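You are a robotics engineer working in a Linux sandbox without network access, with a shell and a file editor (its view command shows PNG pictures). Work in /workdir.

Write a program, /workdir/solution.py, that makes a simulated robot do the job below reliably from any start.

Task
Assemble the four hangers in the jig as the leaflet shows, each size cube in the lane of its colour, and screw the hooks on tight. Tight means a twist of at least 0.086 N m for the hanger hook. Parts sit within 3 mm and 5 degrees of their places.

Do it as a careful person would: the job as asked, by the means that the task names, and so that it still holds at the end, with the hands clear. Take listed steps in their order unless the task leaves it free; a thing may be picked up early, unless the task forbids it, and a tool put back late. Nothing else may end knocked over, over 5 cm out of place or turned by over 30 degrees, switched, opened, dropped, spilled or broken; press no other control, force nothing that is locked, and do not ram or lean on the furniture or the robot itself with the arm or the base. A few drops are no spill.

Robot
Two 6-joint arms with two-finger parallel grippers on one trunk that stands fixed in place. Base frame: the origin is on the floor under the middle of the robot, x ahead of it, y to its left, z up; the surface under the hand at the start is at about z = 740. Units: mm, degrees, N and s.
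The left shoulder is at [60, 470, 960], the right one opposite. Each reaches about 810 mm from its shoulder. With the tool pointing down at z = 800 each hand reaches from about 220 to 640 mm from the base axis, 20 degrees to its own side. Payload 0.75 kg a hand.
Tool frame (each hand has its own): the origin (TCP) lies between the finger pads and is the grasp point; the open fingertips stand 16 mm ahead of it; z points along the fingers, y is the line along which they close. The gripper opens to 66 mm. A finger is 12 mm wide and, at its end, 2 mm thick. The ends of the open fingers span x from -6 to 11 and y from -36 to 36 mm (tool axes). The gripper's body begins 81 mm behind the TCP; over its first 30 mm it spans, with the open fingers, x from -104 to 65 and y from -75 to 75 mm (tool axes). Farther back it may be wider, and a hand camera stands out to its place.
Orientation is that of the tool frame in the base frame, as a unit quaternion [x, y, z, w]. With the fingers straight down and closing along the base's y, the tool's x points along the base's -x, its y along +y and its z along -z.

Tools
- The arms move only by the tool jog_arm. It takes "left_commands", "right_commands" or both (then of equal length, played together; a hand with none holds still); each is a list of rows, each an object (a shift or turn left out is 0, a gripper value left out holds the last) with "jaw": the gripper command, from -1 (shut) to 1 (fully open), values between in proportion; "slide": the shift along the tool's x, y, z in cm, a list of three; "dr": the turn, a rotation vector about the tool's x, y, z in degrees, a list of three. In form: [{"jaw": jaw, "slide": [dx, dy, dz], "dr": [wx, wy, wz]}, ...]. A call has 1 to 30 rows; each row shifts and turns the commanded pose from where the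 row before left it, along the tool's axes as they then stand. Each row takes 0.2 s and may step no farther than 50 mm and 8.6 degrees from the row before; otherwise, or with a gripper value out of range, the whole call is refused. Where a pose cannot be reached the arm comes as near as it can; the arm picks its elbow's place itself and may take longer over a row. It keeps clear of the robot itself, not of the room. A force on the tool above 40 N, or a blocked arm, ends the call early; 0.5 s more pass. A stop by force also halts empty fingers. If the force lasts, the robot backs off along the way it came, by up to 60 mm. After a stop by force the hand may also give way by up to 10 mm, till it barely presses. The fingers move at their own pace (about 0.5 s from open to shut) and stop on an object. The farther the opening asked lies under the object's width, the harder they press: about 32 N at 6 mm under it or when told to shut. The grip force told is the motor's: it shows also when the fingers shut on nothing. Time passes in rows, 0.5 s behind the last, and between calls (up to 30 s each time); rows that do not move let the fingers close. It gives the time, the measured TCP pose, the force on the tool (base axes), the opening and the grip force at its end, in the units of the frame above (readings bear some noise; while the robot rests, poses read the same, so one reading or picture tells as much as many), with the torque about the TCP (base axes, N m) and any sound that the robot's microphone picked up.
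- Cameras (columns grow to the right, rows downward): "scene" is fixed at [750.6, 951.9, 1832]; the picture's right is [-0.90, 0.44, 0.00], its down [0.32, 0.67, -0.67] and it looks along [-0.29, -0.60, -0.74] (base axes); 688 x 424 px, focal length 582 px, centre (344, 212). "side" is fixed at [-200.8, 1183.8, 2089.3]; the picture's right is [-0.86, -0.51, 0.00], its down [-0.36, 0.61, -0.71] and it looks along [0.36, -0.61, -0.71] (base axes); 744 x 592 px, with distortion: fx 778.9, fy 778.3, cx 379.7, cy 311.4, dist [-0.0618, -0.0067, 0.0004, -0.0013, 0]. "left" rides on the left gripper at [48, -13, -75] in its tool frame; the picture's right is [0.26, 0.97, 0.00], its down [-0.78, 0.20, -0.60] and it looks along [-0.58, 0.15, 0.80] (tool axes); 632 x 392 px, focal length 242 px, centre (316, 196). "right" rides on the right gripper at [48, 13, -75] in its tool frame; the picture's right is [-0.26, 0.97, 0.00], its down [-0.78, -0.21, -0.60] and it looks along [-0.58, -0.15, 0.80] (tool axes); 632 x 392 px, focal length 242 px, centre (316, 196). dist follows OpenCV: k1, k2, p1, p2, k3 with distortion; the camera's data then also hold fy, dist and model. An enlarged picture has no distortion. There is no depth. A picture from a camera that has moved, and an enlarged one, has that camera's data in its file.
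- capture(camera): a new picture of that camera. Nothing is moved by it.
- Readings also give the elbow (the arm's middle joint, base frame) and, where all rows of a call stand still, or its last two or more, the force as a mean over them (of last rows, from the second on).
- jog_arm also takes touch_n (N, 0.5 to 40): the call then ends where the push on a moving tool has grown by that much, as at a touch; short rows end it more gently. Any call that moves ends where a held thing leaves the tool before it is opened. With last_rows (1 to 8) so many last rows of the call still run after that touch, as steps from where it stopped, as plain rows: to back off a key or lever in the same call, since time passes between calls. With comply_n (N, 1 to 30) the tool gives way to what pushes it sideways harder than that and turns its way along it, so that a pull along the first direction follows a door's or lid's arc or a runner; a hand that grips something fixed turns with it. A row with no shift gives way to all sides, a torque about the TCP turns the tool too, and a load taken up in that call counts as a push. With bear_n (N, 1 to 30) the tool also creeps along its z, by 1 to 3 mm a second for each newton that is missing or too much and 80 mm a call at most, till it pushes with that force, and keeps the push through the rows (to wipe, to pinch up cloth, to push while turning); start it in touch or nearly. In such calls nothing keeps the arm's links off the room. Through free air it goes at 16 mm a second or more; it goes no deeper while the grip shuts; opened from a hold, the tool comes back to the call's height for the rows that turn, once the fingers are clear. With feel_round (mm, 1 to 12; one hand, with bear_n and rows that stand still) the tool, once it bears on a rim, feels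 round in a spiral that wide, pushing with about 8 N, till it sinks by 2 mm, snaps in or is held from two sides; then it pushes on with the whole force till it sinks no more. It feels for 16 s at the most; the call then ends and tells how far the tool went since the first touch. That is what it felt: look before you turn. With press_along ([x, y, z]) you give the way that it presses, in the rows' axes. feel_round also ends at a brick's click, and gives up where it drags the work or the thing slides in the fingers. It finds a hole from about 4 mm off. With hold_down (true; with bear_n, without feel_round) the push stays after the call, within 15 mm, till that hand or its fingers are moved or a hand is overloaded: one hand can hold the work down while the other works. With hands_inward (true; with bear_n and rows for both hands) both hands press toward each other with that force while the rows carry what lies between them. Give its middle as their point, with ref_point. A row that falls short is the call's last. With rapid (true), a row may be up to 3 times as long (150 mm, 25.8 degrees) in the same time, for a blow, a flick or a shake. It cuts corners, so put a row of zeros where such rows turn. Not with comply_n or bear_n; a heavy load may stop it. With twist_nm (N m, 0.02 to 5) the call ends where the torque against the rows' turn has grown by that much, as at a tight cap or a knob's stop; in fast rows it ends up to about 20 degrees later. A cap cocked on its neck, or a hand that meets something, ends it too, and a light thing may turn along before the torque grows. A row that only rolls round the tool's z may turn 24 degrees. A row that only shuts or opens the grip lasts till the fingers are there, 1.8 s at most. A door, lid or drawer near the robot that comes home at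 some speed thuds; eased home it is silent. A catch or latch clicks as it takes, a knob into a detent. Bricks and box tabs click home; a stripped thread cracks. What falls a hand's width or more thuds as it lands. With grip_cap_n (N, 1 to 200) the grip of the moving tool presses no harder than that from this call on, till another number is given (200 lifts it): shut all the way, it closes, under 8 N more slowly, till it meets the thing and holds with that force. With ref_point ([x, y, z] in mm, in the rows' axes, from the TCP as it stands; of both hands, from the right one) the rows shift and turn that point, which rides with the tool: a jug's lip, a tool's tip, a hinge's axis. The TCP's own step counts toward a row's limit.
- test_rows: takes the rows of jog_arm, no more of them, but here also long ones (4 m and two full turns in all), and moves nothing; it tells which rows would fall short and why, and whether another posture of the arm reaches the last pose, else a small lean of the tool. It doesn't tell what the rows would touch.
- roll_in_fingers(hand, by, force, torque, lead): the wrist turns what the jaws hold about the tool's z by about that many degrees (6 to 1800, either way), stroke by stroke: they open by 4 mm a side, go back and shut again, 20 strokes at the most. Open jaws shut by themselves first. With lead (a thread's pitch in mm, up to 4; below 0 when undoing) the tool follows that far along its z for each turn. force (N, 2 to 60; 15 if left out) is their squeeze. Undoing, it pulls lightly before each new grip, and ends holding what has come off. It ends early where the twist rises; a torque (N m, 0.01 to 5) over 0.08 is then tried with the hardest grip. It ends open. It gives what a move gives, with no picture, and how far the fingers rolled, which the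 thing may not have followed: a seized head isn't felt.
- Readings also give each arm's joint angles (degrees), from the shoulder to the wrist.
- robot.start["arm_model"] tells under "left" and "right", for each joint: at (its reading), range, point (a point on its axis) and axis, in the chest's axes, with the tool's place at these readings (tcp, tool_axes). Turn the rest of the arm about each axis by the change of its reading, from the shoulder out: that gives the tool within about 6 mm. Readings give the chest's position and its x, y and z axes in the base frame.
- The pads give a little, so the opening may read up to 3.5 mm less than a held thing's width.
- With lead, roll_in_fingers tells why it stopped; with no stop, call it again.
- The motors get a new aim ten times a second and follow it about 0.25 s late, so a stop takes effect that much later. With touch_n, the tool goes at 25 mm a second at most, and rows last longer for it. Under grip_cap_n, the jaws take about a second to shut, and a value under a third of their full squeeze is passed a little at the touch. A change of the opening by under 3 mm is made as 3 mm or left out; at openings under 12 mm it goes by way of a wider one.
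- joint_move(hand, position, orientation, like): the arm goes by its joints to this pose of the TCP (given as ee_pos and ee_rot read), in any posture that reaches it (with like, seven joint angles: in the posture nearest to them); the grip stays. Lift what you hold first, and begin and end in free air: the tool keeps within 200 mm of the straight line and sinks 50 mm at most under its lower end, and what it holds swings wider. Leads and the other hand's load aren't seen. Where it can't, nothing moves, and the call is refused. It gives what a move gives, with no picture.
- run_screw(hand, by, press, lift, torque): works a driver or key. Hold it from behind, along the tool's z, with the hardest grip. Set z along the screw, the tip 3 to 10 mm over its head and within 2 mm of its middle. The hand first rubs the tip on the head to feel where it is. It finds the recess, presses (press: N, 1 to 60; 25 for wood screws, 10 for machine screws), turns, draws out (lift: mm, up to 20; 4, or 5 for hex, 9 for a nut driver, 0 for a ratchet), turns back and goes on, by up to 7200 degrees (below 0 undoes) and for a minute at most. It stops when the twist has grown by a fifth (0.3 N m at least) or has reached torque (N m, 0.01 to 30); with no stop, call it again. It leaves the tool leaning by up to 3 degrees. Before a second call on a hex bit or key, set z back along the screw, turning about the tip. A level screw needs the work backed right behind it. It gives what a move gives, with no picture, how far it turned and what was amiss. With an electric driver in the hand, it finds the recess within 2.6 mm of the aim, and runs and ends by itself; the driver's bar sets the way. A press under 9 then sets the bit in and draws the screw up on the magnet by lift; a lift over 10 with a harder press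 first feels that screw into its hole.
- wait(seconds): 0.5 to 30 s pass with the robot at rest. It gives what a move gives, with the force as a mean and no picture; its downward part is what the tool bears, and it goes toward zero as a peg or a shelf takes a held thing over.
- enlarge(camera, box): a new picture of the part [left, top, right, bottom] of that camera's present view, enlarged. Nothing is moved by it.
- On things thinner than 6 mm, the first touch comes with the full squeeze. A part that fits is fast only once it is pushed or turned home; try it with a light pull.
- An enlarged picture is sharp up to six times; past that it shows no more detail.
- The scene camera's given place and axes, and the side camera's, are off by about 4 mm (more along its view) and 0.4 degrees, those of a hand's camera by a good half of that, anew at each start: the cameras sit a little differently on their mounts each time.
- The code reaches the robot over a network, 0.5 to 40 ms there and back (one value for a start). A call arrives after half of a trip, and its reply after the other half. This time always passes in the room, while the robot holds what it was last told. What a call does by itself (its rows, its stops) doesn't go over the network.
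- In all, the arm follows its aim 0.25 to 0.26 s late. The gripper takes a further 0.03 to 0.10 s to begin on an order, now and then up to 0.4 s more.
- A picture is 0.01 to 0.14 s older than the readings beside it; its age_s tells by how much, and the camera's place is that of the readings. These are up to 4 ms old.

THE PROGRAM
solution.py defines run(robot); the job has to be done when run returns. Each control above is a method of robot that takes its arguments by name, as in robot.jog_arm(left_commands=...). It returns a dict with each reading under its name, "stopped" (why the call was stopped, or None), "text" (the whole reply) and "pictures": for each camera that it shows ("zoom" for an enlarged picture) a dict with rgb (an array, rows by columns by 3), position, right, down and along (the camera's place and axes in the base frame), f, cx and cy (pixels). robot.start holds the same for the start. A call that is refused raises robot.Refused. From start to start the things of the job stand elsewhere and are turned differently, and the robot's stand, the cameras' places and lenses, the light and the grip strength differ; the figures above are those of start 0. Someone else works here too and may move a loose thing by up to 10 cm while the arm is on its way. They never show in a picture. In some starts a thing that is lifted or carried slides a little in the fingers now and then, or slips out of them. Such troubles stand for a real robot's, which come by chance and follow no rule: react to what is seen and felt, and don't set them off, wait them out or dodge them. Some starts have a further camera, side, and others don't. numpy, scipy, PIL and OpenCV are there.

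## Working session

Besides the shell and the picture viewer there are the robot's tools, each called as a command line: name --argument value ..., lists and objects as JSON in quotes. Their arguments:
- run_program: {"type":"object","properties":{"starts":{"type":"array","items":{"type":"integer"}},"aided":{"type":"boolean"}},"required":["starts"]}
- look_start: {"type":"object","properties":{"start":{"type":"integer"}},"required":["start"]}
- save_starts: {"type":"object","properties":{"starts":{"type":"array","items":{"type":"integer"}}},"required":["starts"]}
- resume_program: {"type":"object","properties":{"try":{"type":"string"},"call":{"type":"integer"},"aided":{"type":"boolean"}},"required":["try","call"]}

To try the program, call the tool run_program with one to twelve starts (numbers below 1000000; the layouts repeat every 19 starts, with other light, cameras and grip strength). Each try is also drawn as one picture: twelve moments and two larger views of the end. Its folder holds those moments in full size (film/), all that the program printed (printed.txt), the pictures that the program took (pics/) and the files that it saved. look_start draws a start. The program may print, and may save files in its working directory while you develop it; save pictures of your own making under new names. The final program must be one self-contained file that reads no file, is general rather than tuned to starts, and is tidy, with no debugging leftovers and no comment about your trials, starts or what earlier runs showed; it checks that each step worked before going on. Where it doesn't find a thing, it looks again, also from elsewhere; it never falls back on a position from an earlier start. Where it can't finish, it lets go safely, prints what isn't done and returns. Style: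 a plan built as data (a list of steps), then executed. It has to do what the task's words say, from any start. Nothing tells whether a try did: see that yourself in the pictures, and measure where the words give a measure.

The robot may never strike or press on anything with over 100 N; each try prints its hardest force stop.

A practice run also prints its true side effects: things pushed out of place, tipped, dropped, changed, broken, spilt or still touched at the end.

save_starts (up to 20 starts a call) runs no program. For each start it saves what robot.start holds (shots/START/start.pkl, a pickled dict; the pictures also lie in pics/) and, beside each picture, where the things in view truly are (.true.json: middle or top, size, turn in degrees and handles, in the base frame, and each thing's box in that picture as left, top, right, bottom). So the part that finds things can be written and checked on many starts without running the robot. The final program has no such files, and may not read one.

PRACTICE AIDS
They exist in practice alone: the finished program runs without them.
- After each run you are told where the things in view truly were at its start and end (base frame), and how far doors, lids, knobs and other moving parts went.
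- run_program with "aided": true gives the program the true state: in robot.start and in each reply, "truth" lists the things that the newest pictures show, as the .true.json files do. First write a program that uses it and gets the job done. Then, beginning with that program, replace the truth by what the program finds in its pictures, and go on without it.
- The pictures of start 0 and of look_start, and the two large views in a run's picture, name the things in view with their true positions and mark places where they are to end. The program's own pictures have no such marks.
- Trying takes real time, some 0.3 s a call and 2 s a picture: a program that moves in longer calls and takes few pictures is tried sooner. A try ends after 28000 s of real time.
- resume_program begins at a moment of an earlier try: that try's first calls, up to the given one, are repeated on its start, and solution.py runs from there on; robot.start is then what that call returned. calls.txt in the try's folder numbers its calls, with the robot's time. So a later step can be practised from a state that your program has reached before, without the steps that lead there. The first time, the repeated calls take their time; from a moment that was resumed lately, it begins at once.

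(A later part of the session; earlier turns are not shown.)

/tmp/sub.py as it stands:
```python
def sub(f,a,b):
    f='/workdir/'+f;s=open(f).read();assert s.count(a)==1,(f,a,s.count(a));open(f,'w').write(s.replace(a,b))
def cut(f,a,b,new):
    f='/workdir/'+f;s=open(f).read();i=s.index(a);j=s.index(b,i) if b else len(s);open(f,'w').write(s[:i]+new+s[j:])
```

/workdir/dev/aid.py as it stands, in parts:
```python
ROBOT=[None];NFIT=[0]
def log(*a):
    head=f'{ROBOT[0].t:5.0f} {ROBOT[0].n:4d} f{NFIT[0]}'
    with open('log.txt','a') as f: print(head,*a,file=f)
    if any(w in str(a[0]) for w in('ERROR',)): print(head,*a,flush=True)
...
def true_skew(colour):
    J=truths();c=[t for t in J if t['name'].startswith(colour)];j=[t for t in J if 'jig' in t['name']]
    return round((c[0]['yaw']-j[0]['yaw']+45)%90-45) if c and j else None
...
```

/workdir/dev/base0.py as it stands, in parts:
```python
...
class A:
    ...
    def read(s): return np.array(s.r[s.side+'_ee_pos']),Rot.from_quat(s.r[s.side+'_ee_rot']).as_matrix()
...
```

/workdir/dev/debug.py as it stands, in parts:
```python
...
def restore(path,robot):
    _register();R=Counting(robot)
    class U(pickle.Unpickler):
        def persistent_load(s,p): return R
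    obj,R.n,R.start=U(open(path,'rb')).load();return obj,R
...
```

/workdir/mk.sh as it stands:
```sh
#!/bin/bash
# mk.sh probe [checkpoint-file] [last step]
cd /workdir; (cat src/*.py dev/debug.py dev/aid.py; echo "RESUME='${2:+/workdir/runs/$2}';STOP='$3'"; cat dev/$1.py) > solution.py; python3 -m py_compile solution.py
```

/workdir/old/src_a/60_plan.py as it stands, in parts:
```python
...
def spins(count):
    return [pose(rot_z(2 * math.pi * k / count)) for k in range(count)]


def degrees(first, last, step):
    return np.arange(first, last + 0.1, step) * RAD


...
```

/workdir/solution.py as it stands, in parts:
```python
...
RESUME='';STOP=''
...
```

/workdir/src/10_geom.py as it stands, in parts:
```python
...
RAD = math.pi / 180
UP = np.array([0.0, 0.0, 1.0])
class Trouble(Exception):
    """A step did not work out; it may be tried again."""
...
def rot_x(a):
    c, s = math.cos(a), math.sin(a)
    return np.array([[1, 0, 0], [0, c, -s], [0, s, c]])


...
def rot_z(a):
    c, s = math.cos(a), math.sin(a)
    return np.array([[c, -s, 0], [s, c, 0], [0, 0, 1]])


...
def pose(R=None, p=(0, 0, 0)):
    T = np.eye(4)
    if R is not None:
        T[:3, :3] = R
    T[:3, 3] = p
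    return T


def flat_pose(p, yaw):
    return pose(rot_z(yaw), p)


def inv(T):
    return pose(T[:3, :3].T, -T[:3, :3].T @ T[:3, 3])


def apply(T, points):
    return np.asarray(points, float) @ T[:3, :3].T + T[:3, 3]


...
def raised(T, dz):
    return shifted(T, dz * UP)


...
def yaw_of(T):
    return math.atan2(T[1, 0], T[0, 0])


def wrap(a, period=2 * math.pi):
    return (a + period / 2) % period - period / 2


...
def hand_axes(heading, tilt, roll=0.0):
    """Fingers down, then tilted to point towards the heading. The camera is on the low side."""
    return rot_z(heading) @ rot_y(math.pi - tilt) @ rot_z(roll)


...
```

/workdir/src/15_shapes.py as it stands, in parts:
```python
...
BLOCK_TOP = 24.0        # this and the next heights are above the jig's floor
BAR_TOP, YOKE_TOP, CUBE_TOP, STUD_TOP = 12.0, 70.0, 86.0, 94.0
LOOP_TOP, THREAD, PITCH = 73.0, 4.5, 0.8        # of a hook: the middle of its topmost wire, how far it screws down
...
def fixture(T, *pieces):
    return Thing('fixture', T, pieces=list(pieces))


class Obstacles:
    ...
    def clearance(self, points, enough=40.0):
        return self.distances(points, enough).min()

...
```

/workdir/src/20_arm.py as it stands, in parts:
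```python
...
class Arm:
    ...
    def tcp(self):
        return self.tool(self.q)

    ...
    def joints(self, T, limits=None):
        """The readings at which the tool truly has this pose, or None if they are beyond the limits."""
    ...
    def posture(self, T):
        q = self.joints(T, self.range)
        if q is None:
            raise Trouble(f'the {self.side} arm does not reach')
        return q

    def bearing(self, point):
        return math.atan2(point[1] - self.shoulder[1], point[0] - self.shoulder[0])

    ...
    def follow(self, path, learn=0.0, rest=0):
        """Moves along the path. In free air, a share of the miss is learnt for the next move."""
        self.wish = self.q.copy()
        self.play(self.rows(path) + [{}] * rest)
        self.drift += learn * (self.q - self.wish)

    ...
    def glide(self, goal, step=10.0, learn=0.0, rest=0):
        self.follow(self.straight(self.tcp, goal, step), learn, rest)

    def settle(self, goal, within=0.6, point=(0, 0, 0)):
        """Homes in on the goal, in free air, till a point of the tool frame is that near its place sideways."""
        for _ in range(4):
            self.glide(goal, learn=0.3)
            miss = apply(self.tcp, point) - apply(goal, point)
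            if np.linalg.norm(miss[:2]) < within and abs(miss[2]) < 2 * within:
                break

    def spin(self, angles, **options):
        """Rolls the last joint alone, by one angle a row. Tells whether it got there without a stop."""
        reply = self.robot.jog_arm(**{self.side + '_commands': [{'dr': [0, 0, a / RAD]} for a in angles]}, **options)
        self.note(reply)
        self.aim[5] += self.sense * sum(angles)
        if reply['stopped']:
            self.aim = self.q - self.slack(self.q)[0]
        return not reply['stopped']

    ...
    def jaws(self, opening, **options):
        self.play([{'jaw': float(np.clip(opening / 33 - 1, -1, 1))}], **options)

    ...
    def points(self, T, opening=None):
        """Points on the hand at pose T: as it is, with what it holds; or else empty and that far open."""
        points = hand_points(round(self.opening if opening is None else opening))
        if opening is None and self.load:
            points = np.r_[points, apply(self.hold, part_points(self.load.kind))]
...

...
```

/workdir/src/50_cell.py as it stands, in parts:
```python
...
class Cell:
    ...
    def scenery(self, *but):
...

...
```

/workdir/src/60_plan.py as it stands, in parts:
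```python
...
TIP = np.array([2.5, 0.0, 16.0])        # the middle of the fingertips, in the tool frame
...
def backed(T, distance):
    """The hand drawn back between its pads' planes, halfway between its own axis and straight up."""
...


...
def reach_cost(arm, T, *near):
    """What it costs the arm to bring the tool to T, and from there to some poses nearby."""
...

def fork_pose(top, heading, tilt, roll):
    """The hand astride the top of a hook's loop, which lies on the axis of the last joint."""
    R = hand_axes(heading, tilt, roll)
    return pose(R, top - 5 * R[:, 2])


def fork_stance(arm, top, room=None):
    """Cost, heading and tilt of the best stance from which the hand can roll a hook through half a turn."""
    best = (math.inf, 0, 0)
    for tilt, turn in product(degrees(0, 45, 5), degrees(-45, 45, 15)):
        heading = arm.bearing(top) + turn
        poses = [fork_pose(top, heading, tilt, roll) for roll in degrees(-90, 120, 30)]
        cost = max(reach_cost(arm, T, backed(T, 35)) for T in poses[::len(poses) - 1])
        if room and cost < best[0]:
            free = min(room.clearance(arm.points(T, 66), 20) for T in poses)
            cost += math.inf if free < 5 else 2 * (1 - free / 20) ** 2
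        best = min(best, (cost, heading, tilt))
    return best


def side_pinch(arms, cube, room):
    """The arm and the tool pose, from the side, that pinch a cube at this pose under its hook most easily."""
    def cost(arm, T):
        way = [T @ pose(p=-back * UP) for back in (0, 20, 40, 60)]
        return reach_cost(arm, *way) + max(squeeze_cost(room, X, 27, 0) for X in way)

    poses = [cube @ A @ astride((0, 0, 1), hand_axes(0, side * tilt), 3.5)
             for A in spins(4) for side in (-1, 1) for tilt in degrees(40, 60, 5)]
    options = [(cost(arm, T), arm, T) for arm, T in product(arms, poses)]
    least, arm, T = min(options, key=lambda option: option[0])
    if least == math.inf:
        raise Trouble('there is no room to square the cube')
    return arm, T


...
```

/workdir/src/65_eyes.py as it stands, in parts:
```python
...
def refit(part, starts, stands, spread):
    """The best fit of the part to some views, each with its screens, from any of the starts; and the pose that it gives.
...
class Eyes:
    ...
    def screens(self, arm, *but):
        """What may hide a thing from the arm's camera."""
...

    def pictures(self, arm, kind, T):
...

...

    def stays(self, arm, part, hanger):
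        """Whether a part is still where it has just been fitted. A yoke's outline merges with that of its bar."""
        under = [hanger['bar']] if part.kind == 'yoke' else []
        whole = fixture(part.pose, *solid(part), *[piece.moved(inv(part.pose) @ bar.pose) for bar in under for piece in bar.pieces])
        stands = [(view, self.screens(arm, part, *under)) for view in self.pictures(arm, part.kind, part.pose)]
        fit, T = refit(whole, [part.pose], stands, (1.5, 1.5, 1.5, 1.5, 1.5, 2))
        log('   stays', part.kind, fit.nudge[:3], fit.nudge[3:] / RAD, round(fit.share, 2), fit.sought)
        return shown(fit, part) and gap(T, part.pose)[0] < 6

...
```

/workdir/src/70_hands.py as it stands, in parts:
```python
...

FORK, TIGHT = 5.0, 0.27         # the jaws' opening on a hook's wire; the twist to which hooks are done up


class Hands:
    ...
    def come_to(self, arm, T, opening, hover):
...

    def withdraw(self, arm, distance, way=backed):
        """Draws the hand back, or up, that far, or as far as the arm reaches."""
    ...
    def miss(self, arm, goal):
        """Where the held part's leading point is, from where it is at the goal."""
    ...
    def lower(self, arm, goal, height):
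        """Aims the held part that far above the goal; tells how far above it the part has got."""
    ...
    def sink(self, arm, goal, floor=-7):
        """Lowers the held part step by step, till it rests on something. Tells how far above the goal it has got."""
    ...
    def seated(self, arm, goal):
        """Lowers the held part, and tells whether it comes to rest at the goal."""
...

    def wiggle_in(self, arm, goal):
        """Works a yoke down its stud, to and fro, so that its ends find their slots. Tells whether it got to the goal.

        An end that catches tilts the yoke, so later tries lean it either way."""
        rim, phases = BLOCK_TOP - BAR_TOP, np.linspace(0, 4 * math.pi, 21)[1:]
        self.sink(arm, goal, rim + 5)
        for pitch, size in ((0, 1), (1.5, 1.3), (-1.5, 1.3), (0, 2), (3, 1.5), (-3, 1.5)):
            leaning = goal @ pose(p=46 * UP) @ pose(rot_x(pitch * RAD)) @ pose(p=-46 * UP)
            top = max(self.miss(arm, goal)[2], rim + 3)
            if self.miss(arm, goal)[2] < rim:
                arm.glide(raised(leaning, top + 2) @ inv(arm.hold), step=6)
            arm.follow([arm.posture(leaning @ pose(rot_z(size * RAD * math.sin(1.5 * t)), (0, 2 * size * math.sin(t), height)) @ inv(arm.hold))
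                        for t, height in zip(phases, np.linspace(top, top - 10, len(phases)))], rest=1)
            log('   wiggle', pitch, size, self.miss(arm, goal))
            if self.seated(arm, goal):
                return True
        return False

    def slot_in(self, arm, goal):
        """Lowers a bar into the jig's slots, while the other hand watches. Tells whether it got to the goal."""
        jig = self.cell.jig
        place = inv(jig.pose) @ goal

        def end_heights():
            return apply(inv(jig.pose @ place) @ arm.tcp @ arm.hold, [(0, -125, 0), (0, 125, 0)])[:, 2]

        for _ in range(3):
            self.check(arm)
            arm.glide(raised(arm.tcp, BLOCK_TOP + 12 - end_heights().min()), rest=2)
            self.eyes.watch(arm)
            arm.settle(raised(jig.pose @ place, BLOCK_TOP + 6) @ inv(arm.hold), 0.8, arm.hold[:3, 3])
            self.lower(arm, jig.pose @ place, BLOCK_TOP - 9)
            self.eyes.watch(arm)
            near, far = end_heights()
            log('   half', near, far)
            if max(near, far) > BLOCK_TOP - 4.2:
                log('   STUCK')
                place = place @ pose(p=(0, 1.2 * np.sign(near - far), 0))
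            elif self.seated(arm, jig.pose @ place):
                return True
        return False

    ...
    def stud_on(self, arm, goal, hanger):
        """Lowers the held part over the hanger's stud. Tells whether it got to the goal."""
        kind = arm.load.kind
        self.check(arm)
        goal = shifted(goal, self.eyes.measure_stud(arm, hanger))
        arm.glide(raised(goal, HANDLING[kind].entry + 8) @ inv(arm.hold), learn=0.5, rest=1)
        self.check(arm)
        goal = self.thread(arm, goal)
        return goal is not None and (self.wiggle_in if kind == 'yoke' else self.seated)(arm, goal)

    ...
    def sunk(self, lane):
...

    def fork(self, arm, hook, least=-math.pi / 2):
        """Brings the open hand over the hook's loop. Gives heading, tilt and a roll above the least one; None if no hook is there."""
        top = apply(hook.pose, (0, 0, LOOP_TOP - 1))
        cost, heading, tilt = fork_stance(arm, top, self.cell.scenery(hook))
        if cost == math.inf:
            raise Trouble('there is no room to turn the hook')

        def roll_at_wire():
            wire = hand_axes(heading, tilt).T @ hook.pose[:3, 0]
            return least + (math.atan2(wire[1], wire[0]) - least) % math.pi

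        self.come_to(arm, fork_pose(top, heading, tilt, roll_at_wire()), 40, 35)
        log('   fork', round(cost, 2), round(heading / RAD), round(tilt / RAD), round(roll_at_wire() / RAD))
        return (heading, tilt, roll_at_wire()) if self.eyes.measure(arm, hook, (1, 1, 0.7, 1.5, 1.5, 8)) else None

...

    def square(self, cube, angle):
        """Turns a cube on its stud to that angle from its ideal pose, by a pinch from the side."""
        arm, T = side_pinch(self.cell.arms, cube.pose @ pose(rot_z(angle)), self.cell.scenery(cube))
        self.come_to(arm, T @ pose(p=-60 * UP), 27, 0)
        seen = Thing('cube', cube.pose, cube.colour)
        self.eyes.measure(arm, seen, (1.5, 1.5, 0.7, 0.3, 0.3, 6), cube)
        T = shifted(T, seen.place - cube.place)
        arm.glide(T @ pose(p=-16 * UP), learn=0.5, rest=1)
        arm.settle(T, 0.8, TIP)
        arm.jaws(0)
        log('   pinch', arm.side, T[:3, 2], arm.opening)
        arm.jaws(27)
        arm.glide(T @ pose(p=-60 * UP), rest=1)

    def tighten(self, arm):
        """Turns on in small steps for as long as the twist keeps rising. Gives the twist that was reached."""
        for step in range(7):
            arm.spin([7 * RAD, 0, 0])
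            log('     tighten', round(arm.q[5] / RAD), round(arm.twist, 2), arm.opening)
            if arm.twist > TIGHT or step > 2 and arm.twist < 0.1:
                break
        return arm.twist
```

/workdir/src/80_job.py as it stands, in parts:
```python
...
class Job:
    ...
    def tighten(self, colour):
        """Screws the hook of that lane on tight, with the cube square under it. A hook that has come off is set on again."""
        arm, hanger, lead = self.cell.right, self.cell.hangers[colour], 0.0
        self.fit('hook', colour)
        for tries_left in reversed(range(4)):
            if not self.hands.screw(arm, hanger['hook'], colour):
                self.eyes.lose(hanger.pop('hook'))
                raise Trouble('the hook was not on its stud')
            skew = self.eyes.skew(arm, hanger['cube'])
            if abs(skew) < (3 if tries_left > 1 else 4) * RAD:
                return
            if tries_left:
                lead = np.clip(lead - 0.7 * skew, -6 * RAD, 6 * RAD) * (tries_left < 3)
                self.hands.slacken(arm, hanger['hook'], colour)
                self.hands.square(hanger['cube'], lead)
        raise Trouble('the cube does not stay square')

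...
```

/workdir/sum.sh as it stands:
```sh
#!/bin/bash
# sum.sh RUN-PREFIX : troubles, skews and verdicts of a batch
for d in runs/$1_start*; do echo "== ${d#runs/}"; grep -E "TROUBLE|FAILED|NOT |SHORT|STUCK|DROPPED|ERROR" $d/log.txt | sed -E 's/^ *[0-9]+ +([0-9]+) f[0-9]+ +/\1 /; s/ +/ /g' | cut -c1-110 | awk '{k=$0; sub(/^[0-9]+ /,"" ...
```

```bash
cd /workdir; cat > /tmp/e.py <<'E'
exec(open('/tmp/sub.py').read())
cut('src/60_plan.py','def fork_stance','def side_pinch','''def fork_stance(arm, top, room=None):
    """Cost, heading and tilt of the best stance from which the hand can roll a hook to and fro."""
    best = (math.inf, 0, 0)
    for tilt, turn in product(degrees(0, 45, 5), degrees(-45, 45, 15)):
        heading = arm.bearing(top) + turn
        poses = [fork_pose(top, heading, tilt, roll) for roll in degrees(-140, 140, 28)]
        cost = max(reach_cost(arm, T, backed(T, 35)) for T in (poses[0], poses[-1])) + 0.5 * tilt ** 2
        if cost >= best[0] or abs(arm.joints(poses[0])[5] - arm.joints(poses[-1])[5]) < math.pi:
            continue        # the last joint would have to go past its end
        if room:
            free = min(room.clearance(arm.points(T, 66), 20) for T in poses)
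            cost += math.inf if free < 5 else 2 * (1 - free / 20) ** 2
        best = min(best, (cost, heading, tilt))
    return best


''')
sub('src/65_eyes.py','''    def stays(self, arm''','''    def measure_hook(self, arm, hook):
        """Corrects the pose of a hook on its stud, however it is turned. Tells whether the hook is there."""
        stands = [(view, self.screens(arm, hook)) for view in self.pictures(arm, 'hook', hook.pose)]
        T = refit(fixture(hook.pose, *hook.pieces[:2]), [hook.pose], stands, (2.5, 2.5, 1, 0.3, 0.3, 0.1))[1]
        fit, T = refit(hook, [T @ A for A in spins(18)], stands, (0.7, 0.7, 0.7, 1, 1, 8))
        log('   hook seen', T[:3, 3] - hook.place, round(wrap(yaw_of(T) - yaw_of(hook.pose)) / RAD), round(fit.share, 2), fit.sought)
        if fit.share > 0.55:
            hook.pose = flat_pose(T[:3, 3], yaw_of(T))
        return fit.share > 0.55

    def stays(self, arm''')
sub('src/65_eyes.py','stands, (1.5, 1.5, 1.5, 1.5, 1.5, 2))\n        log(\'   stays','stands, (2.1, 2.1, 1.5, 1.5, 1.5, 2))\n        log(\'   stays')
cut('src/70_hands.py','    def fork(self','    def square(self','''    def fork(self, arm, hook, least):
        """Brings the open hand astride the hook's loop, at a roll above the least one.

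        Gives heading, tilt and roll; None if no hook is there."""
        cost, heading, tilt = fork_stance(arm, loop_top(hook), self.cell.scenery(hook))
        if cost == math.inf:
            raise Trouble('there is no room to turn the hook')

        def roll_at_wire():
            wire = hand_axes(heading, tilt).T @ hook.pose[:3, 0]
            return least + (math.atan2(wire[1], wire[0]) - least) % math.pi

        for _ in range(3):
            roll = roll_at_wire()
            self.come_to(arm, fork_pose(loop_top(hook), heading, tilt, roll), 40, 35)
            log('   fork', round(cost, 2), round(heading / RAD), round(tilt / RAD), round(roll / RAD))
            if not self.eyes.measure_hook(arm, hook):
                return None
            turn = wrap(roll_at_wire() - roll, math.pi)
            if abs(turn) < 12 * RAD:
                arm.settle(fork_pose(loop_top(hook), heading, tilt, roll + turn), 1.0, TIP)
                return heading, tilt, roll + turn
        raise Trouble('the hook is not to be made out')

    def unfork(self, arm):
        arm.jaws(66)
        self.withdraw(arm, 35)

    def note_turn(self, arm, hook, lane, angle):
        """Takes note that the hook has been screwed on by an angle, up to where the fork stands."""
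        seat = raised(hook.pose, self.sunk(lane))
        self.turns[lane] += angle / (2 * math.pi)
        hook.pose = flat_pose(seat[:3, 3] - self.sunk(lane) * UP, math.atan2(-arm.tcp[0, 1], arm.tcp[1, 1]))

    def pull_tight(self, arm):
        """Turns on in small steps for as long as the twist keeps rising. Gives the greatest twist."""
        twists = []
        while len(twists) < 7 and not (twists and twists[-1] > TIGHT or len(twists) > 3 and twists[-1] < 0.1):
            arm.spin([7 * RAD, 0, 0])
            twists.append(arm.twist)
            log('     tighten', round(arm.q[5] / RAD), round(arm.twist, 2), arm.opening)
        return max(twists)

    def strokes(self, arm, hook, lane, heading, tilt, roll):
        """Turns the hook on, half a turn at a stroke, till it is tight or the fork loses it. Tells whether it is tight."""
        for stroke in range(16):
            arm.jaws(FORK)
            if arm.opening > PRISED:
                log('   CROSSWISE', arm.opening)
                break
            start = arm.q[5]
            free = self.roll(arm, math.pi / 2 - roll, twist_nm=0.12)
            if not free or stroke > 12:
                log('   stroke', stroke, free, round(arm.q[5] / RAD), round(arm.twist, 2), arm.opening, arm.force)
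            twist = 0 if free and arm.twist < 0.12 else self.pull_tight(arm)
            roll += (arm.q[5] - start) * arm.sense
            self.note_turn(arm, hook, lane, (arm.q[5] - start) * arm.sense)
            if twist > 0.17:
                log('   turns', round(self.turns[lane], 2), 'twist', round(twist, 2))
                return twist > TIGHT and arm.opening < PRISED
            arm.jaws(66)
            T = fork_pose(loop_top(hook), heading, tilt, roll)
            if math.dist(apply(arm.tcp, TIP), apply(T, TIP)) > 2.7:
                log('     drift', stroke, apply(arm.tcp, TIP) - apply(T, TIP))
                arm.settle(T, 1.0, TIP)
            if roll > math.pi / 2 - 0.2:
                self.roll(arm, -math.pi)
                roll -= math.pi
        return False

    def screw(self, arm, hook, lane):
        """Spins the hook down and pulls it tight, with the fingers as a fork on its loop. Tells whether the hook was there."""
        for _ in range(4):
            if not (stance := self.fork(arm, hook, -115 * RAD)):
                return False
            try:
                tight = self.strokes(arm, hook, lane, *stance)
            finally:
                self.unfork(arm)
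            if tight and self.sunk(lane) < 0.85 * THREAD:
                raise Trouble('the hook sticks before it is down')
            if tight:
                return True
            log('   AGAIN')
        raise Trouble('the hook does not get tight')

    def slacken(self, arm, hook, lane):
        """Undoes the hook by a quarter of a turn, which frees the cube under it."""
        if self.fork(arm, hook, -45 * RAD):
            try:
                arm.jaws(FORK)
                arm.spin([-10 * RAD] * 9)
                self.note_turn(arm, hook, lane, -90 * RAD)
            finally:
                self.unfork(arm)

''')
cut('src/70_hands.py','    def tighten(self, arm)',None,'')
s=open('/workdir/src/70_hands.py').read().rstrip()+'\n';open('/workdir/src/70_hands.py','w').write(s)
sub('src/70_hands.py','''FORK, TIGHT = 5.0, 0.27         # the jaws' opening on a hook's wire; the twist to which hooks are done up
''','''FORK, PRISED = 5.0, 11.5        # the jaws' opening on a hook's wire; one at which the wire no longer lies along the pads
TIGHT = 0.27                    # the twist to which hooks are done up, with room for the friction in the reading
''')
sub('src/60_plan.py','def fork_pose(','''def loop_top(hook):
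    return hook.place + (LOOP_TOP - 0.4) * UP


def fork_pose(''')
E
python3 /tmp/e.py; cat > dev/probe13.py <<'E'
def run(robot):
    (job,done),robot=restore(RESUME,robot);ROBOT[0]=robot
    for A in job.cell.arms: A.gains=getattr(A,'gains',1.0)
    colour=STOP;H=job.hands;arm=job.cell.right;h=job.cell.hangers[colour]
    def sk(w): log('TRUE',w,true_skew(colour))
    sk('before');H.screw(arm,h['hook'],colour);sk('screwed')
    for lead in (0,4,-4,0):
        H.slacken(arm,h['hook'],colour);sk('slack');H.square(h['cube'],lead*RAD);sk(f'pinched to {lead}');H.screw(arm,h['hook'],colour);sk('screwed')
E
./mk.sh probe13 049_start202/ck_hook_green.pkl green
```

```text
(no output)
```

resume_program --try "049_start202" --call 881 --aided true

```text
start 202: the program ran to its end; ended at 1682 s after 250 calls; force stops 0; side effects: none; picture: runs/052_start202/film.png
truly, at the start (base frame, mm): hanger jig middle [415.0, 30.0, 771.0], turned -90.0 degrees; hanger bar middle [385.0, 333.0, 799.0], turned -90.0 degrees; hanger yoke middle [385.0, -273.0, 781.0], turned -90.0 degrees; red size cube middle [608.0, 376.0, 748.0], turned -35.0 degrees; hanger bar middle [440.0, 333.0, 799.0], turned -90.0 degrees; hanger yoke middle [440.0, -273.0, 781.0], turned -90.0 degrees; yellow size cube middle [234.0, 322.0, 748.0], turned 94.0 degrees; hanger bar middle [495.0, 333.0, 799.0], turned -90.0 degrees; hanger yoke middle [495.0, -273.0, 781.0], turned -90.0 degrees; green size cube middle [642.0, 305.0, 748.0], turned 90.0 degrees; hanger bar middle [550.0, 333.0, 799.0], turned -90.0 degrees; hanger yoke middle [550.0, -273.0, 781.0], turned -90.0 degrees; blue size cube middle [328.0, 378.0, 760.0], turned -112.0 degrees; hanger hook middle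 [305.0, -175.0, 789.0], turned 0.0 degrees; hanger hook middle [305.0, -243.0, 789.0], turned 0.0 degrees; hanger hook middle [305.0, -311.0, 789.0], turned 0.0 degrees
truly, at the end (base frame, mm): hanger jig middle [416.0, 32.0, 771.0], turned -90.0 degrees; hanger bar middle [382.0, 32.0, 813.0], turned -90.0 degrees; hanger yoke middle [522.0, 32.0, 807.0], turned -90.0 degrees; red size cube middle [311.0, 30.0, 844.0], turned -90.0 degrees; hanger bar middle [451.0, 32.0, 813.0], turned -90.0 degrees; hanger yoke middle [381.0, 32.0, 807.0], turned -90.0 degrees; yellow size cube middle [382.0, 31.0, 844.0], turned -180.0 degrees; hanger bar middle [311.0, 30.0, 813.0], turned -90.0 degrees; hanger yoke middle [311.0, 30.0, 807.0], turned -90.0 degrees; green size cube middle [452.0, 33.0, 844.0], turned 92.0 degrees; hanger bar middle [522.0, 33.0, 813.0], turned -90.0 degrees; hanger yoke middle [451.0, 32.0, 807.0], turned -90.0 degrees; blue size cube middle [521.0, 33.0, 844.0], turned -90.0 degrees; hanger hook middle [521.0, 33.0, 889.0], turned -170.0 degrees; hanger hook middle [451.0, 32.0, 889.0], turned -135.0 degrees; hanger hook middle [305.0, -311.0, 789.0], turned 0.0 degrees
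```

```bash
cd /workdir; cut -c1-130 runs/052_start202/log.txt
```

```text
    0  882 f0 TRUE before -1
 1281  885 f0    fork 0.16 52 25 -41
 1281  887 f19    hook seen [ 0.99  0.99 -0.17] 0 0.75 429
 1307  901 f19      drift 2 [-0.83 -1.8   3.93]
 1315  906 f19      drift 3 [ 2.07  0.29 -3.38]
 1324  913 f19      drift 4 [ 3.55 -0.66 -0.86]
 1332  918 f19      drift 5 [ 0.19 -0.13  4.69]
 1340  923 f19      drift 6 [ 1.58  1.17 -2.56]
 1348  928 f19      drift 7 [-1.38 -0.73  3.49]
 1356  934 f19      drift 8 [ 3.35 -0.17  8.07]
 1387  952 f19    stroke 12 False 16 0.05 4.3 [-1.5 -1.6 -1.7]
 1388  953 f19      tighten 23 0.09 6.6
 1390  954 f19      tighten 30 0.22 7.4
 1391  955 f19      tighten 36 0.29 8.2
 1391  955 f19    turns 6.21 twist 0.29
 1394  958 f19 TRUE screwed -3
 1396  960 f19    fork 0.16 52 25 35
 1396  962 f38    hook seen [-0.4   0.21  0.01] -158 0.74 396
 1402  964 f38    fork 0.16 52 25 12
 1402  966 f57    hook seen [-0.26  0.47 -0.  ] 180 0.72 461
 1416  975 f57 TRUE slack -3
 1429  979 f58    measure cube [0.44 1.5  0.85] [ 0.02 -0.11  0.57] 0.65 91 
 1435  984 f58    pinch right [-0.    0.71 -0.71] 15.6
 1439  987 f58 TRUE pinched to 0 -2
 1452  990 f58    fork 0.16 52 25 -77
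 1452  992 f77    hook seen [ 0.47 -0.54 -0.41] 171 0.75 473
 1461  997 f77    stroke 0 False 13 0.06 5.9 [-0.3  0.   0.7]
 1462  998 f77      tighten 19 0.12 7.4
 1463  999 f77      tighten 25 0.22 8.2
 1464 1000 f77      tighten 32 0.3 8.2
 1464 1000 f77    turns 6.24 twist 0.3
 1467 1003 f77 TRUE screwed -2
 1469 1005 f77    fork 0.16 52 25 31
 1469 1007 f96    hook seen [ 0.05 -0.07  0.19] -159 0.74 392
 1475 1009 f96    fork 0.16 52 25 8
 1475 1011 f115    hook seen [-0.36  0.2   0.41] -180 0.71 458
 1488 1019 f115 TRUE slack -2
 1502 1023 f116    measure cube [ 0.87  1.09 -0.46] [-0.03  0.13 -1.54] 0.72 107 
 1507 1027 f116    pinch right [-0.05  0.71 -0.71] 15.6
 1511 1030 f116 TRUE pinched to 4 2
 1524 1033 f116    fork 0.16 52 25 -81
 1524 1035 f135    hook seen [-0.18  0.21 -1.04] 173 0.74 473
 1532 1039 f135    stroke 0 False 3 -0.03 5.5 [0.4 1.2 0.8]
 1534 1040 f135      tighten 10 0.01 5.5
 1535 1041 f135      tighten 17 -0.01 5.9
 1536 1042 f135      tighten 22 0.27 5.1
 1536 1042 f135    turns 6.25 twist 0.27
 1540 1045 f135 TRUE screwed 2
 1542 1047 f135    fork 0.16 52 25 21
 1542 1049 f154    hook seen [ 1.26  0.29 -1.58] -168 0.72 340
 1546 1051 f154    fork 0.16 52 25 8
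 1546 1053 f173    hook seen [-1.08 -0.66  2.21] 179 0.69 462
 1559 1061 f173 TRUE slack 3
 1573 1065 f174    measure cube [ 0.89  1.3  -0.31] [ 0.   -0.07  2.57] 0.67 89 
 1578 1069 f174    pinch right [ 0.05  0.71 -0.71] 15.6
 1581 1072 f174 TRUE pinched to -4 -4
 1595 1075 f174    fork 0.16 52 25 -81
 1595 1077 f193    hook seen [-0.48 -0.08 -0.07] 172 0.76 473
 1603 1081 f193    stroke 0 False 8 -0.05 4.7 [-0.5 -1.5 -0.2]
 1604 1082 f193      tighten 15 0.02 5.9
 1606 1083 f193      tighten 21 0.2 6.2
 1607 1084 f193      tighten 28 0.28 6.2
 1607 1084 f193    turns 6.28 twist 0.28
 1610 1087 f193 TRUE screwed -4
 1612 1089 f193    fork 0.16 52 25 27
 1612 1091 f212    hook seen [0.36 0.56 0.46] -165 0.74 383
 1617 1093 f212    fork 0.16 52 25 11
 1617 1095 f231    hook seen [-0.09 -0.15 -0.05] 179 0.72 460
 1629 1102 f231 TRUE slack -4
 1642 1106 f232    measure cube [0.18 1.49 1.16] [-0.01 -0.28 -0.03] 0.65 90 
 1649 1112 f232    pinch right [-0.    0.71 -0.71] 15.6
 1652 1115 f232 TRUE pinched to 0 2
 1666 1118 f232    fork 0.16 52 25 -77
 1666 1120 f251    hook seen [ 0.06 -0.54 -0.23] 172 0.76 478
 1674 1124 f251    stroke 0 False 7 0.14 3.9 [-2.  -2.6 -2.1]
 1675 1125 f251      tighten 14 0.07 5.9
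 1677 1126 f251      tighten 21 0.15 7.4
 1678 1127 f251      tighten 28 0.15 8.6
 1679 1128 f251      tighten 34 0.29 9.0
 1679 1128 f251    turns 6.32 twist 0.29
 1682 1131 f251 TRUE screwed 2
```

```bash
cd /workdir; cat > /tmp/e.py <<'E'
exec(open('/tmp/sub.py').read())
sub('src/20_arm.py','''    def spin(self''','''    def poise(self, goal):
        """Homes in on the goal, and takes the strain off the joints, so that the fingertips stay there when they are shaken."""
        self.settle(goal, 1.0, TIP)
        self.glide(self.tcp)

    def spin(self''')
sub('src/70_hands.py','arm.settle(fork_pose(loop_top(hook), heading, tilt, roll + turn), 1.0, TIP)','arm.poise(fork_pose(loop_top(hook), heading, tilt, roll + turn))')
sub('src/70_hands.py','''                arm.settle(T, 1.0, TIP)
            if roll >''','''                arm.poise(T)
            log('     at', stroke, apply(arm.tcp, TIP) - apply(T, TIP))
            if roll >''')
sub('src/80_job.py','np.clip(lead - 0.7 * skew, -6 * RAD, 6 * RAD) * (tries_left < 3)','np.clip(lead / 2 - 0.4 * skew, -4 * RAD, 4 * RAD) if abs(skew) < 12 * RAD else 0.0')
sub('dev/probe13.py','for lead in (0,4,-4,0)','for lead in ()')
E
python3 /tmp/e.py; ./mk.sh probe13 049_start202/ck_hook_green.pkl green
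```

```text
(no output)
```

resume_program --try "049_start202" --call 881 --aided true

```text
start 202: the program ran to its end; ended at 1391 s after 76 calls; force stops 0; side effects: none; picture: runs/053_start202/film.png
truly, at the start (base frame, mm): hanger jig middle [415.0, 30.0, 771.0], turned -90.0 degrees; hanger bar middle [385.0, 333.0, 799.0], turned -90.0 degrees; hanger yoke middle [385.0, -273.0, 781.0], turned -90.0 degrees; red size cube middle [608.0, 376.0, 748.0], turned -35.0 degrees; hanger bar middle [440.0, 333.0, 799.0], turned -90.0 degrees; hanger yoke middle [440.0, -273.0, 781.0], turned -90.0 degrees; yellow size cube middle [234.0, 322.0, 748.0], turned 94.0 degrees; hanger bar middle [495.0, 333.0, 799.0], turned -90.0 degrees; hanger yoke middle [495.0, -273.0, 781.0], turned -90.0 degrees; green size cube middle [642.0, 305.0, 748.0], turned 90.0 degrees; hanger bar middle [550.0, 333.0, 799.0], turned -90.0 degrees; hanger yoke middle [550.0, -273.0, 781.0], turned -90.0 degrees; blue size cube middle [328.0, 378.0, 760.0], turned -112.0 degrees; hanger hook middle [305.0, -175.0, 789.0], turned 0.0 degrees; hanger hook middle [305.0, -243.0, 789.0], turned 0.0 degrees; hanger hook middle [305.0, -311.0, 789.0], turned 0.0 degrees
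truly, at the end (base frame, mm): hanger jig middle [416.0, 32.0, 771.0], turned -90.0 degrees; hanger bar middle [382.0, 32.0, 813.0], turned -89.0 degrees; hanger yoke middle [522.0, 32.0, 807.0], turned -90.0 degrees; red size cube middle [311.0, 30.0, 844.0], turned -90.0 degrees; hanger bar middle [451.0, 32.0, 813.0], turned -90.0 degrees; hanger yoke middle [382.0, 32.0, 807.0], turned -90.0 degrees; yellow size cube middle [382.0, 31.0, 844.0], turned -180.0 degrees; hanger bar middle [311.0, 30.0, 813.0], turned -90.0 degrees; hanger yoke middle [311.0, 30.0, 807.0], turned -90.0 degrees; green size cube middle [452.0, 33.0, 844.0], turned 91.0 degrees; hanger bar middle [522.0, 33.0, 813.0], turned -90.0 degrees; hanger yoke middle [451.0, 32.0, 807.0], turned -90.0 degrees; blue size cube middle [521.0, 32.0, 844.0], turned -90.0 degrees; hanger hook middle [521.0, 33.0, 889.0], turned -170.0 degrees; hanger hook middle [451.0, 32.0, 889.0], turned -139.0 degrees; hanger hook middle [305.0, -311.0, 789.0], turned 0.0 degrees
```

```bash
cd /workdir; cut -c1-130 $(ls -d runs/*_start202 | tail -1)/log.txt
```

```text
    0  882 f0 TRUE before -1
 1281  885 f0    fork 0.16 52 25 -41
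 1281  887 f19    hook seen [ 0.85  0.9  -0.11] 0 0.76 429
 1291  894 f19      at 0 [ 1.49 -0.45  0.51]
 1300  898 f19      drift 1 [ 1.88 -1.35  3.37]
 1303  903 f19      at 1 [-0.06  0.26 -1.14]
 1310  907 f19      at 2 [ 1.09 -0.11  0.27]
 1317  911 f19      at 3 [-0.02 -1.17 -0.29]
 1324  915 f19      at 4 [ 1.91 -0.3   1.65]
 1332  919 f19      drift 5 [ 1.6  -0.45  3.05]
 1333  921 f19      at 5 [-0.31 -0.28 -1.63]
 1340  925 f19      at 6 [-0.79 -0.64 -1.56]
 1348  929 f19      at 7 [ 0.89 -1.61 -1.43]
 1355  933 f19      drift 8 [ 1.88 -1.79  2.19]
 1357  935 f19      at 8 [ 0.31  0.01 -2.25]
 1364  939 f19      at 9 [ 0.89 -0.75  0.83]
 1371  943 f19      at 10 [ 1.78 -0.69  1.89]
 1378  947 f19      at 11 [ 0.39 -0.87  0.97]
 1383  950 f19    stroke 12 False 14 0.08 6.2 [-2.1 -2.7  1. ]
 1385  951 f19      tighten 19 0.15 7.4
 1386  952 f19      tighten 26 0.23 8.2
 1387  953 f19      tighten 33 0.24 9.0
 1388  954 f19      tighten 40 0.3 9.4
 1388  954 f19    turns 6.22 twist 0.3
 1391  957 f19 TRUE screwed 1
```

```bash
cd /workdir; for s in 200 206 215 216; do echo "== $s"; sed -n '/^ *\[jig/,/ yoke .*from/p' runs/049_start$s/log.txt | grep -E "bar .*from|watch|half|STUCK|SHORT|down|TROUBLE|SLID|stays" | cut -c1-140 | awk '/from/{if(bad)printf "%s",buf; buf="";bad=0} {buf=buf $0 "\n"} /STUCK|SHORT|TROUBLE/{bad=1} END{if(bad)printf "%s",buf}'; done
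```

```text
== 200
  288  204 f134 bar red: left from [433.81 281.62 752.05] to [356.2  -21.27 766.2 ] place tilt 7 8 cost 1.51 
  326  232 f149    watch [-1.43  1.32 -0.13] [ 0.33  0.18 -0.26] 0.71 590
  341  246 f154    watch [ 0.12 -1.77  0.37] [-1.46  0.11 -0.01] 0.75 483
  341  246 f154    half 18.47354511301923 13.082678384098823
  343  247 f154    down 6.8 [ 6.71  2.04 11.71] [-4.   9.5  5.6]
  344  248 f154    down 2.7 [8.9  2.68 9.54] [-1.6  7.3 10.1]
  345  251 f158    hold bar [-9.25 -3.58  0.78] [-2.22  7.28  0.44] 0.31 0.72 639 4.2 SLID
  345  251 f158    SHORT [ 1.36 -0.06  9.22]
  345  253 f163    hold bar [-9.14 -1.87 -0.06] [-1.34  9.22  0.79] 0.37 0.7 622 4.2 SLID
  361  265 f170    watch [ 0.91 -0.52  9.61] [-0.41 -4.69 -1.04] 0.57 748
  375  279 f175    watch [-8.36  3.34 -6.06] [-1.45  2.57 -0.99] 0.47 534
  375  279 f176    watch [-11.71   0.59  -9.35] [-1.65  8.87 -1.16] 0.54 561
  375  279 f176    half 23.90768538990743 11.83007039837987
  375  279 f176    STUCK
  375  281 f181    hold bar [-9.05 -1.16  2.74] [-1.    7.21 -0.7 ] 0.36 0.76 673 3.5 SLID
  385  291 f186    watch [1.2  0.73 4.26] [ 0.99 -1.82 -0.07] 0.67 589
  398  304 f191    watch [-0.34  3.78 -2.26] [ 3.13 -0.74  1.28] 0.71 406
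  398  304 f191    half 10.437241188862322 21.677874471206614
  398  304 f191    STUCK
  401  305 f191 TROUBLE the bar does not go into its place
  408  310 f196    hold bar [-6.23 -0.1   3.44] [-0.19  4.85  0.01] 0.44 0.82 661 3.5 SLID
  415  313 f201    hold bar [-5.43  0.12  1.53] [-0.1   4.63  0.08] 0.78 0.81 637 3.5 SLID
  421  318 f201    down 8.3 [ 0.06 -1.02  8.23] [ 0.1 -1.   0.7]
  422  319 f201    down -0.8 [2.88 0.48 1.99] [-1.4  2.   6. ]
  423  320 f201    down -3 [4.53 0.74 0.23] [ 1.3 -0.3  1.1]
  438  329 f205 bar red: left from [432.04 281.44 752.41] to [357.44 -21.57 766.2 ] place tilt 7 8 cost 1.51 
  475  356 f220    watch [-1.34  1.65 -0.91] [ 0.13  0.04 -0.44] 0.68 593
  490  370 f225    watch [-0.09 -1.56 -2.94] [-2.9   1.13  0.03] 0.75 487
  490  370 f225    half 20.91981892269995 8.363609560604868
  490  370 f225    STUCK
  490  372 f230    hold bar [ 10.61  -1.03 -24.09] [-0.49 -7.24  1.27] 0.72 0.77 365 3.5 SLID
  503  382 f235    watch [0.47 1.04 0.37] [ 0.24 -1.31 -1.7 ] 0.25 760
  503  382 f236    watch [-8.26 18.27 -0.38] [-4.13 -7.4  -4.45] 0.24 922
  503  382 f236 TROUBLE the bar is not to be seen over the jig
  521  395 f245    down 8.0 [ 0.5  -1.05  7.24] [0.4 0.  0.1]
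  522  396 f245    down -1.8 [ 1.58 -0.32  0.22] [0.8 0.4 1.6]
== 206
  269  163 f120 bar green: left from [439.68 186.73 752.15] to [ 508.32 -116.51  766.2 ] place tilt 52 52 cost 3.04 
  304  190 f135    watch [ 1.23 -3.25 -3.74] [-0.49 -0.71  0.18] 0.7 725
  316  204 f140    watch [-0.17  0.32  2.34] [ 0.64 -0.32 -0.19] 0.73 700
  316  204 f140    half 15.820920616503885 20.065205009843936
  316  204 f140    STUCK
  326  216 f150    watch [ 0.07 -0.12  2.29] [ 0.41 -0.02 -1.06] 0.68 758
  337  228 f155    watch [-0.57 -3.01 -2.8 ] [-2.73  0.65  0.11] 0.73 588
  337  228 f155    half 20.622387953295565 10.24390975261128
  337  228 f155    STUCK
  337  230 f160    hold bar [ 0.57 -4.07  1.9 ] [-2.78  0.05 -2.47] 0.7 0.71 331 3.7 SLID
  346  240 f165    watch [-0.45  0.8   1.82] [ 1.12 -0.36 -0.25] 0.72 793
  357  253 f170    watch [ 0.51 -0.2  -3.75] [-0.28 -0.14  0.11] 0.75 628
  357  253 f170    half 10.987586342574179 8.03486748548745
  359  254 f170    down 0.5 [ 0.61  0.46 -1.22] [-0.8 -0.2  0.9]
  360  255 f170    down -5.2 [ 1.56 -0.99 -1.26] [-0.6  2.1  5. ]
  364  260 f171    stays bar [0.1  0.83 0.04] [0.21 0.04 0.56] 0.7 303
== 215
  260  170 f121 bar yellow: left from [541.32 329.45 752.02] to [456.9   30.92 766.2 ] place tilt 15 15 cost 1.55 
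  294  196 f136    watch [-1.4   1.79 -0.26] [ 0.37 -0.1  -0.34] 0.73 592
  306  210 f141    watch [ 0.6  -2.62  1.4 ] [-1.87  0.39 -0.23] 0.79 527
  306  210 f141    half 20.025394795947832 12.037900685166605
  306  210 f141    STUCK
  315  222 f150    watch [-0.59  0.66  4.48] [ 0.82  0.48 -0.34] 0.69 632
  324  234 f155    watch [-0.49  1.3  -3.54] [0.35 0.17 0.02] 0.77 441
  324  234 f155    half 11.633620900735364 13.133306443989342
  326  235 f155    down 3.4 [-0.62 -0.37  2.39] [ 1.  -0.6  0.8]
  327  236 f155    down -3 [-0.09 -1.24 -0.8 ] [-2.4  0.9  5.1]
  331  241 f156    stays bar [ 1.53 -0.26 -1.91] [ 0.15 -0.12  0.06] 0.78 599
== 216
  179  108 f84 bar green: left from [502.56 229.94 752.13] to [456.42 -72.83 766.2 ] place tilt 30 30 cost 2.14 
  212  134 f99    watch [ 1.15 -1.69 -2.39] [-0.62  0.03 -0.01] 0.73 693
  225  148 f104    watch [-0.14  1.84  2.35] [ 1.1  -0.64 -0.13] 0.74 613
  225  148 f104    half 15.002708611123316 19.75729556113266
  227  149 f104    down 8.4 [ 1.1   1.08 13.98] [-4.   8.8  6.8]
  228  150 f104    down 5.0 [ 2.31  1.77 12.04] [-5.8  9.4  8.5]
  229  153 f108    SHORT [ 1.17 -0.53 11.48]
  239  165 f118    watch [-2.49  0.12  2.85] [ 0.61  2.28 -0.44] 0.7 718
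  251  179 f123    watch [ 1.76 -2.91 -2.26] [-3.3  -0.68  0.24] 0.77 559
  251  179 f123    half 20.622696677542166 7.4037444440976685
  251  179 f123    STUCK
  262  191 f132    watch [1.35 0.39 2.69] [ 0.8  -0.84  0.49] 0.7 701
  275  205 f137    watch [ 1.3   1.06 -8.29] [ 0.88  0.54 -0.89] 0.71 522
  275  205 f137    half 6.638508710779929 10.263821318239438
  277  206 f137    down -0.5 [-0.44  1.42 -1.43] [-6.1  8.4  2. ]
  278  207 f137    down -5.4 [-0.96  1.65 -6.28] [1.2 0.4 0.7]
  279  208 f137    down -10.3 [-0.34  1.15 -6.87] [-5.6  6.6  4. ]
  283  213 f138    stays bar [ 1.3  -0.66 -1.84] [-0.05 -0.24 -0.02] 0.75 509
```

```bash
cd /workdir; cat > /tmp/e.py <<'E'
exec(open('/tmp/sub.py').read())
cut('src/70_hands.py','    def wiggle_in(self','    def slot_in(','''    def wiggle(self, arm, goal, top, depth, size):
        """Lowers the held part from that height above the goal, to and fro, so that its ends find their slots."""
        count = 10 * round(depth / 5)
        steps = zip(np.arange(1, count + 1) * math.pi / 5, np.linspace(top, top - depth, count))
        path = [goal @ pose(rot_z(size * RAD * math.sin(1.5 * t)), (0, 2 * size * math.sin(t), height)) for t, height in steps]
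        arm.follow([arm.posture(T @ inv(arm.hold)) for T in path], rest=1)

    def work_in(self, arm, goal):
        """Works a yoke down its stud and into the slots. Tells whether it got to the goal.

        An end that catches tilts the yoke, so later tries lean it either way."""
        rim = BLOCK_TOP - BAR_TOP
        self.sink(arm, goal, rim + 5)
        for pitch, size in ((0, 1), (1.5, 1.3), (-1.5, 1.3), (0, 2), (3, 1.5), (-3, 1.5)):
            leaning = goal @ pose(p=46 * UP) @ pose(rot_x(pitch * RAD)) @ pose(p=-46 * UP)
            top = max(self.miss(arm, goal)[2], rim + 3)
            if self.miss(arm, goal)[2] < rim:
                arm.glide(raised(leaning, top + 2) @ inv(arm.hold), step=6)
            self.wiggle(arm, leaning, top, 10, size)
            log('   wiggle', pitch, size, self.miss(arm, goal))
            if self.seated(arm, goal):
                return True
        return False

''')
sub('src/70_hands.py','self.lower(arm, jig.pose @ place, BLOCK_TOP - 9)','self.wiggle(arm, jig.pose @ place, BLOCK_TOP + 5, 14, 1)')
sub('src/70_hands.py','self.wiggle_in if','self.work_in if')
E
python3 /tmp/e.py; ./mk.sh full "" ""; ./sum.sh 049 400; grep -n "def eased" -A8 src/10_geom.py
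```

```text
== 049_start200
251 SHORT [ 1.36 -0.06 9.22]; 279 STUCK; 305 TROUBLE the bar does not go into its place; 370 STUCK; 382 TROUBLE the bar is not to be seen over the jig; 494 SHORT [0.59 1.26 8.24]; 
b -4.0/-4 b -4.1/-4 b -4.4/-4 b -3.0/-4 g -0.1/-1 y -0.0/0 r -2.5/-3 
== 049_start202
459 TROUBLE the cube was not where it had been; 752 TROUBLE the hook does not get tight; 814 TROUBLE the right arm was stopped: stopped in row 1 (right hand): the held thing left the tool; the comman; 
b -0.4/0 g -4.3/-4 g -4.3/-4 g -4.2/-4 g -3.9/-4 y 1.3/1 r 0.4/0 
== 049_start203
958 TROUBLE the hook does not get tight; 
b -3.6/-3 b -3.1/-3 b 4.8/5 b 4.6/5 b 3.9/4 g 0.9/1 y 0.8/1 r 1.0/1 
== 049_start204
423 TROUBLE the cube was not where it had been; 1031 TROUBLE the right arm does not reach; 1035 SHORTFALL ['right hand out of reach, approached as far as the arm can: row 7 (row 7: joint 5 at its end (; 1035 TROUBLE the right arm was stopped: it fell short; 1044 TROUBLE the right arm does not reach; 1081 FAILED screw_blue; 
r 1.0/2 y 2.4/3 g -0.7/-1 
== 049_start206
204 STUCK; 
b -0.4/0 g -1.7/-2 y 0.1/1 r -1.1/-1 
== 049_start208
54 TROUBLE not all bars are to be seen; 139 FAILED survey; 

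== 049_start211
1027 TROUBLE the cube does not stay square; 
r -0.7/-1 y -1.1/-2 g -3.6/-5 g -4.7/-5 g -4.3/-5 g -4.3/-5 g -4.0/-5 g -3.6/-4 g -3.6/-4 b 1.0/1 
== 049_start214
404 TROUBLE the yoke has slid in the fingers; 
b 1.3/0 g -0.4/-2 y -0.7/-1 r -0.3/-1 
== 049_start215
210 STUCK; 519 SHORT [ 1.56 -0.74 6.39]; 
b 1.6/1 g 2.5/3 y -0.3/0 r -6.5/-6 r -1.0/-1 
== 049_start216
153 SHORT [ 1.17 -0.53 11.48]; 179 STUCK; 912 TROUBLE the right arm was stopped: stopped in row 1 (right hand): the held thing left the tool; the comman; 920 TROUBLE the right arm does not reach; 956 FAILED screw_yellow; 
b -2.0/-1 g 0.4/0 r 2.5/2 
148:def eased(steps):
149-    """Shares of a way, for a move of about that many full steps that starts and ends gently."""
150-    count = 1 + int(1.5 * steps)
151-    return (1 - np.cos(np.arange(1, count + 1) * math.pi / count)) / 2
```

```bash
cd /workdir; rm -rf old/v6_src; cp -r src old/v6_src; df -h /workdir | tail -1; du -sh runs
```

```text
/dev/vda        252G   17G   65G  21% /
15G	runs
```

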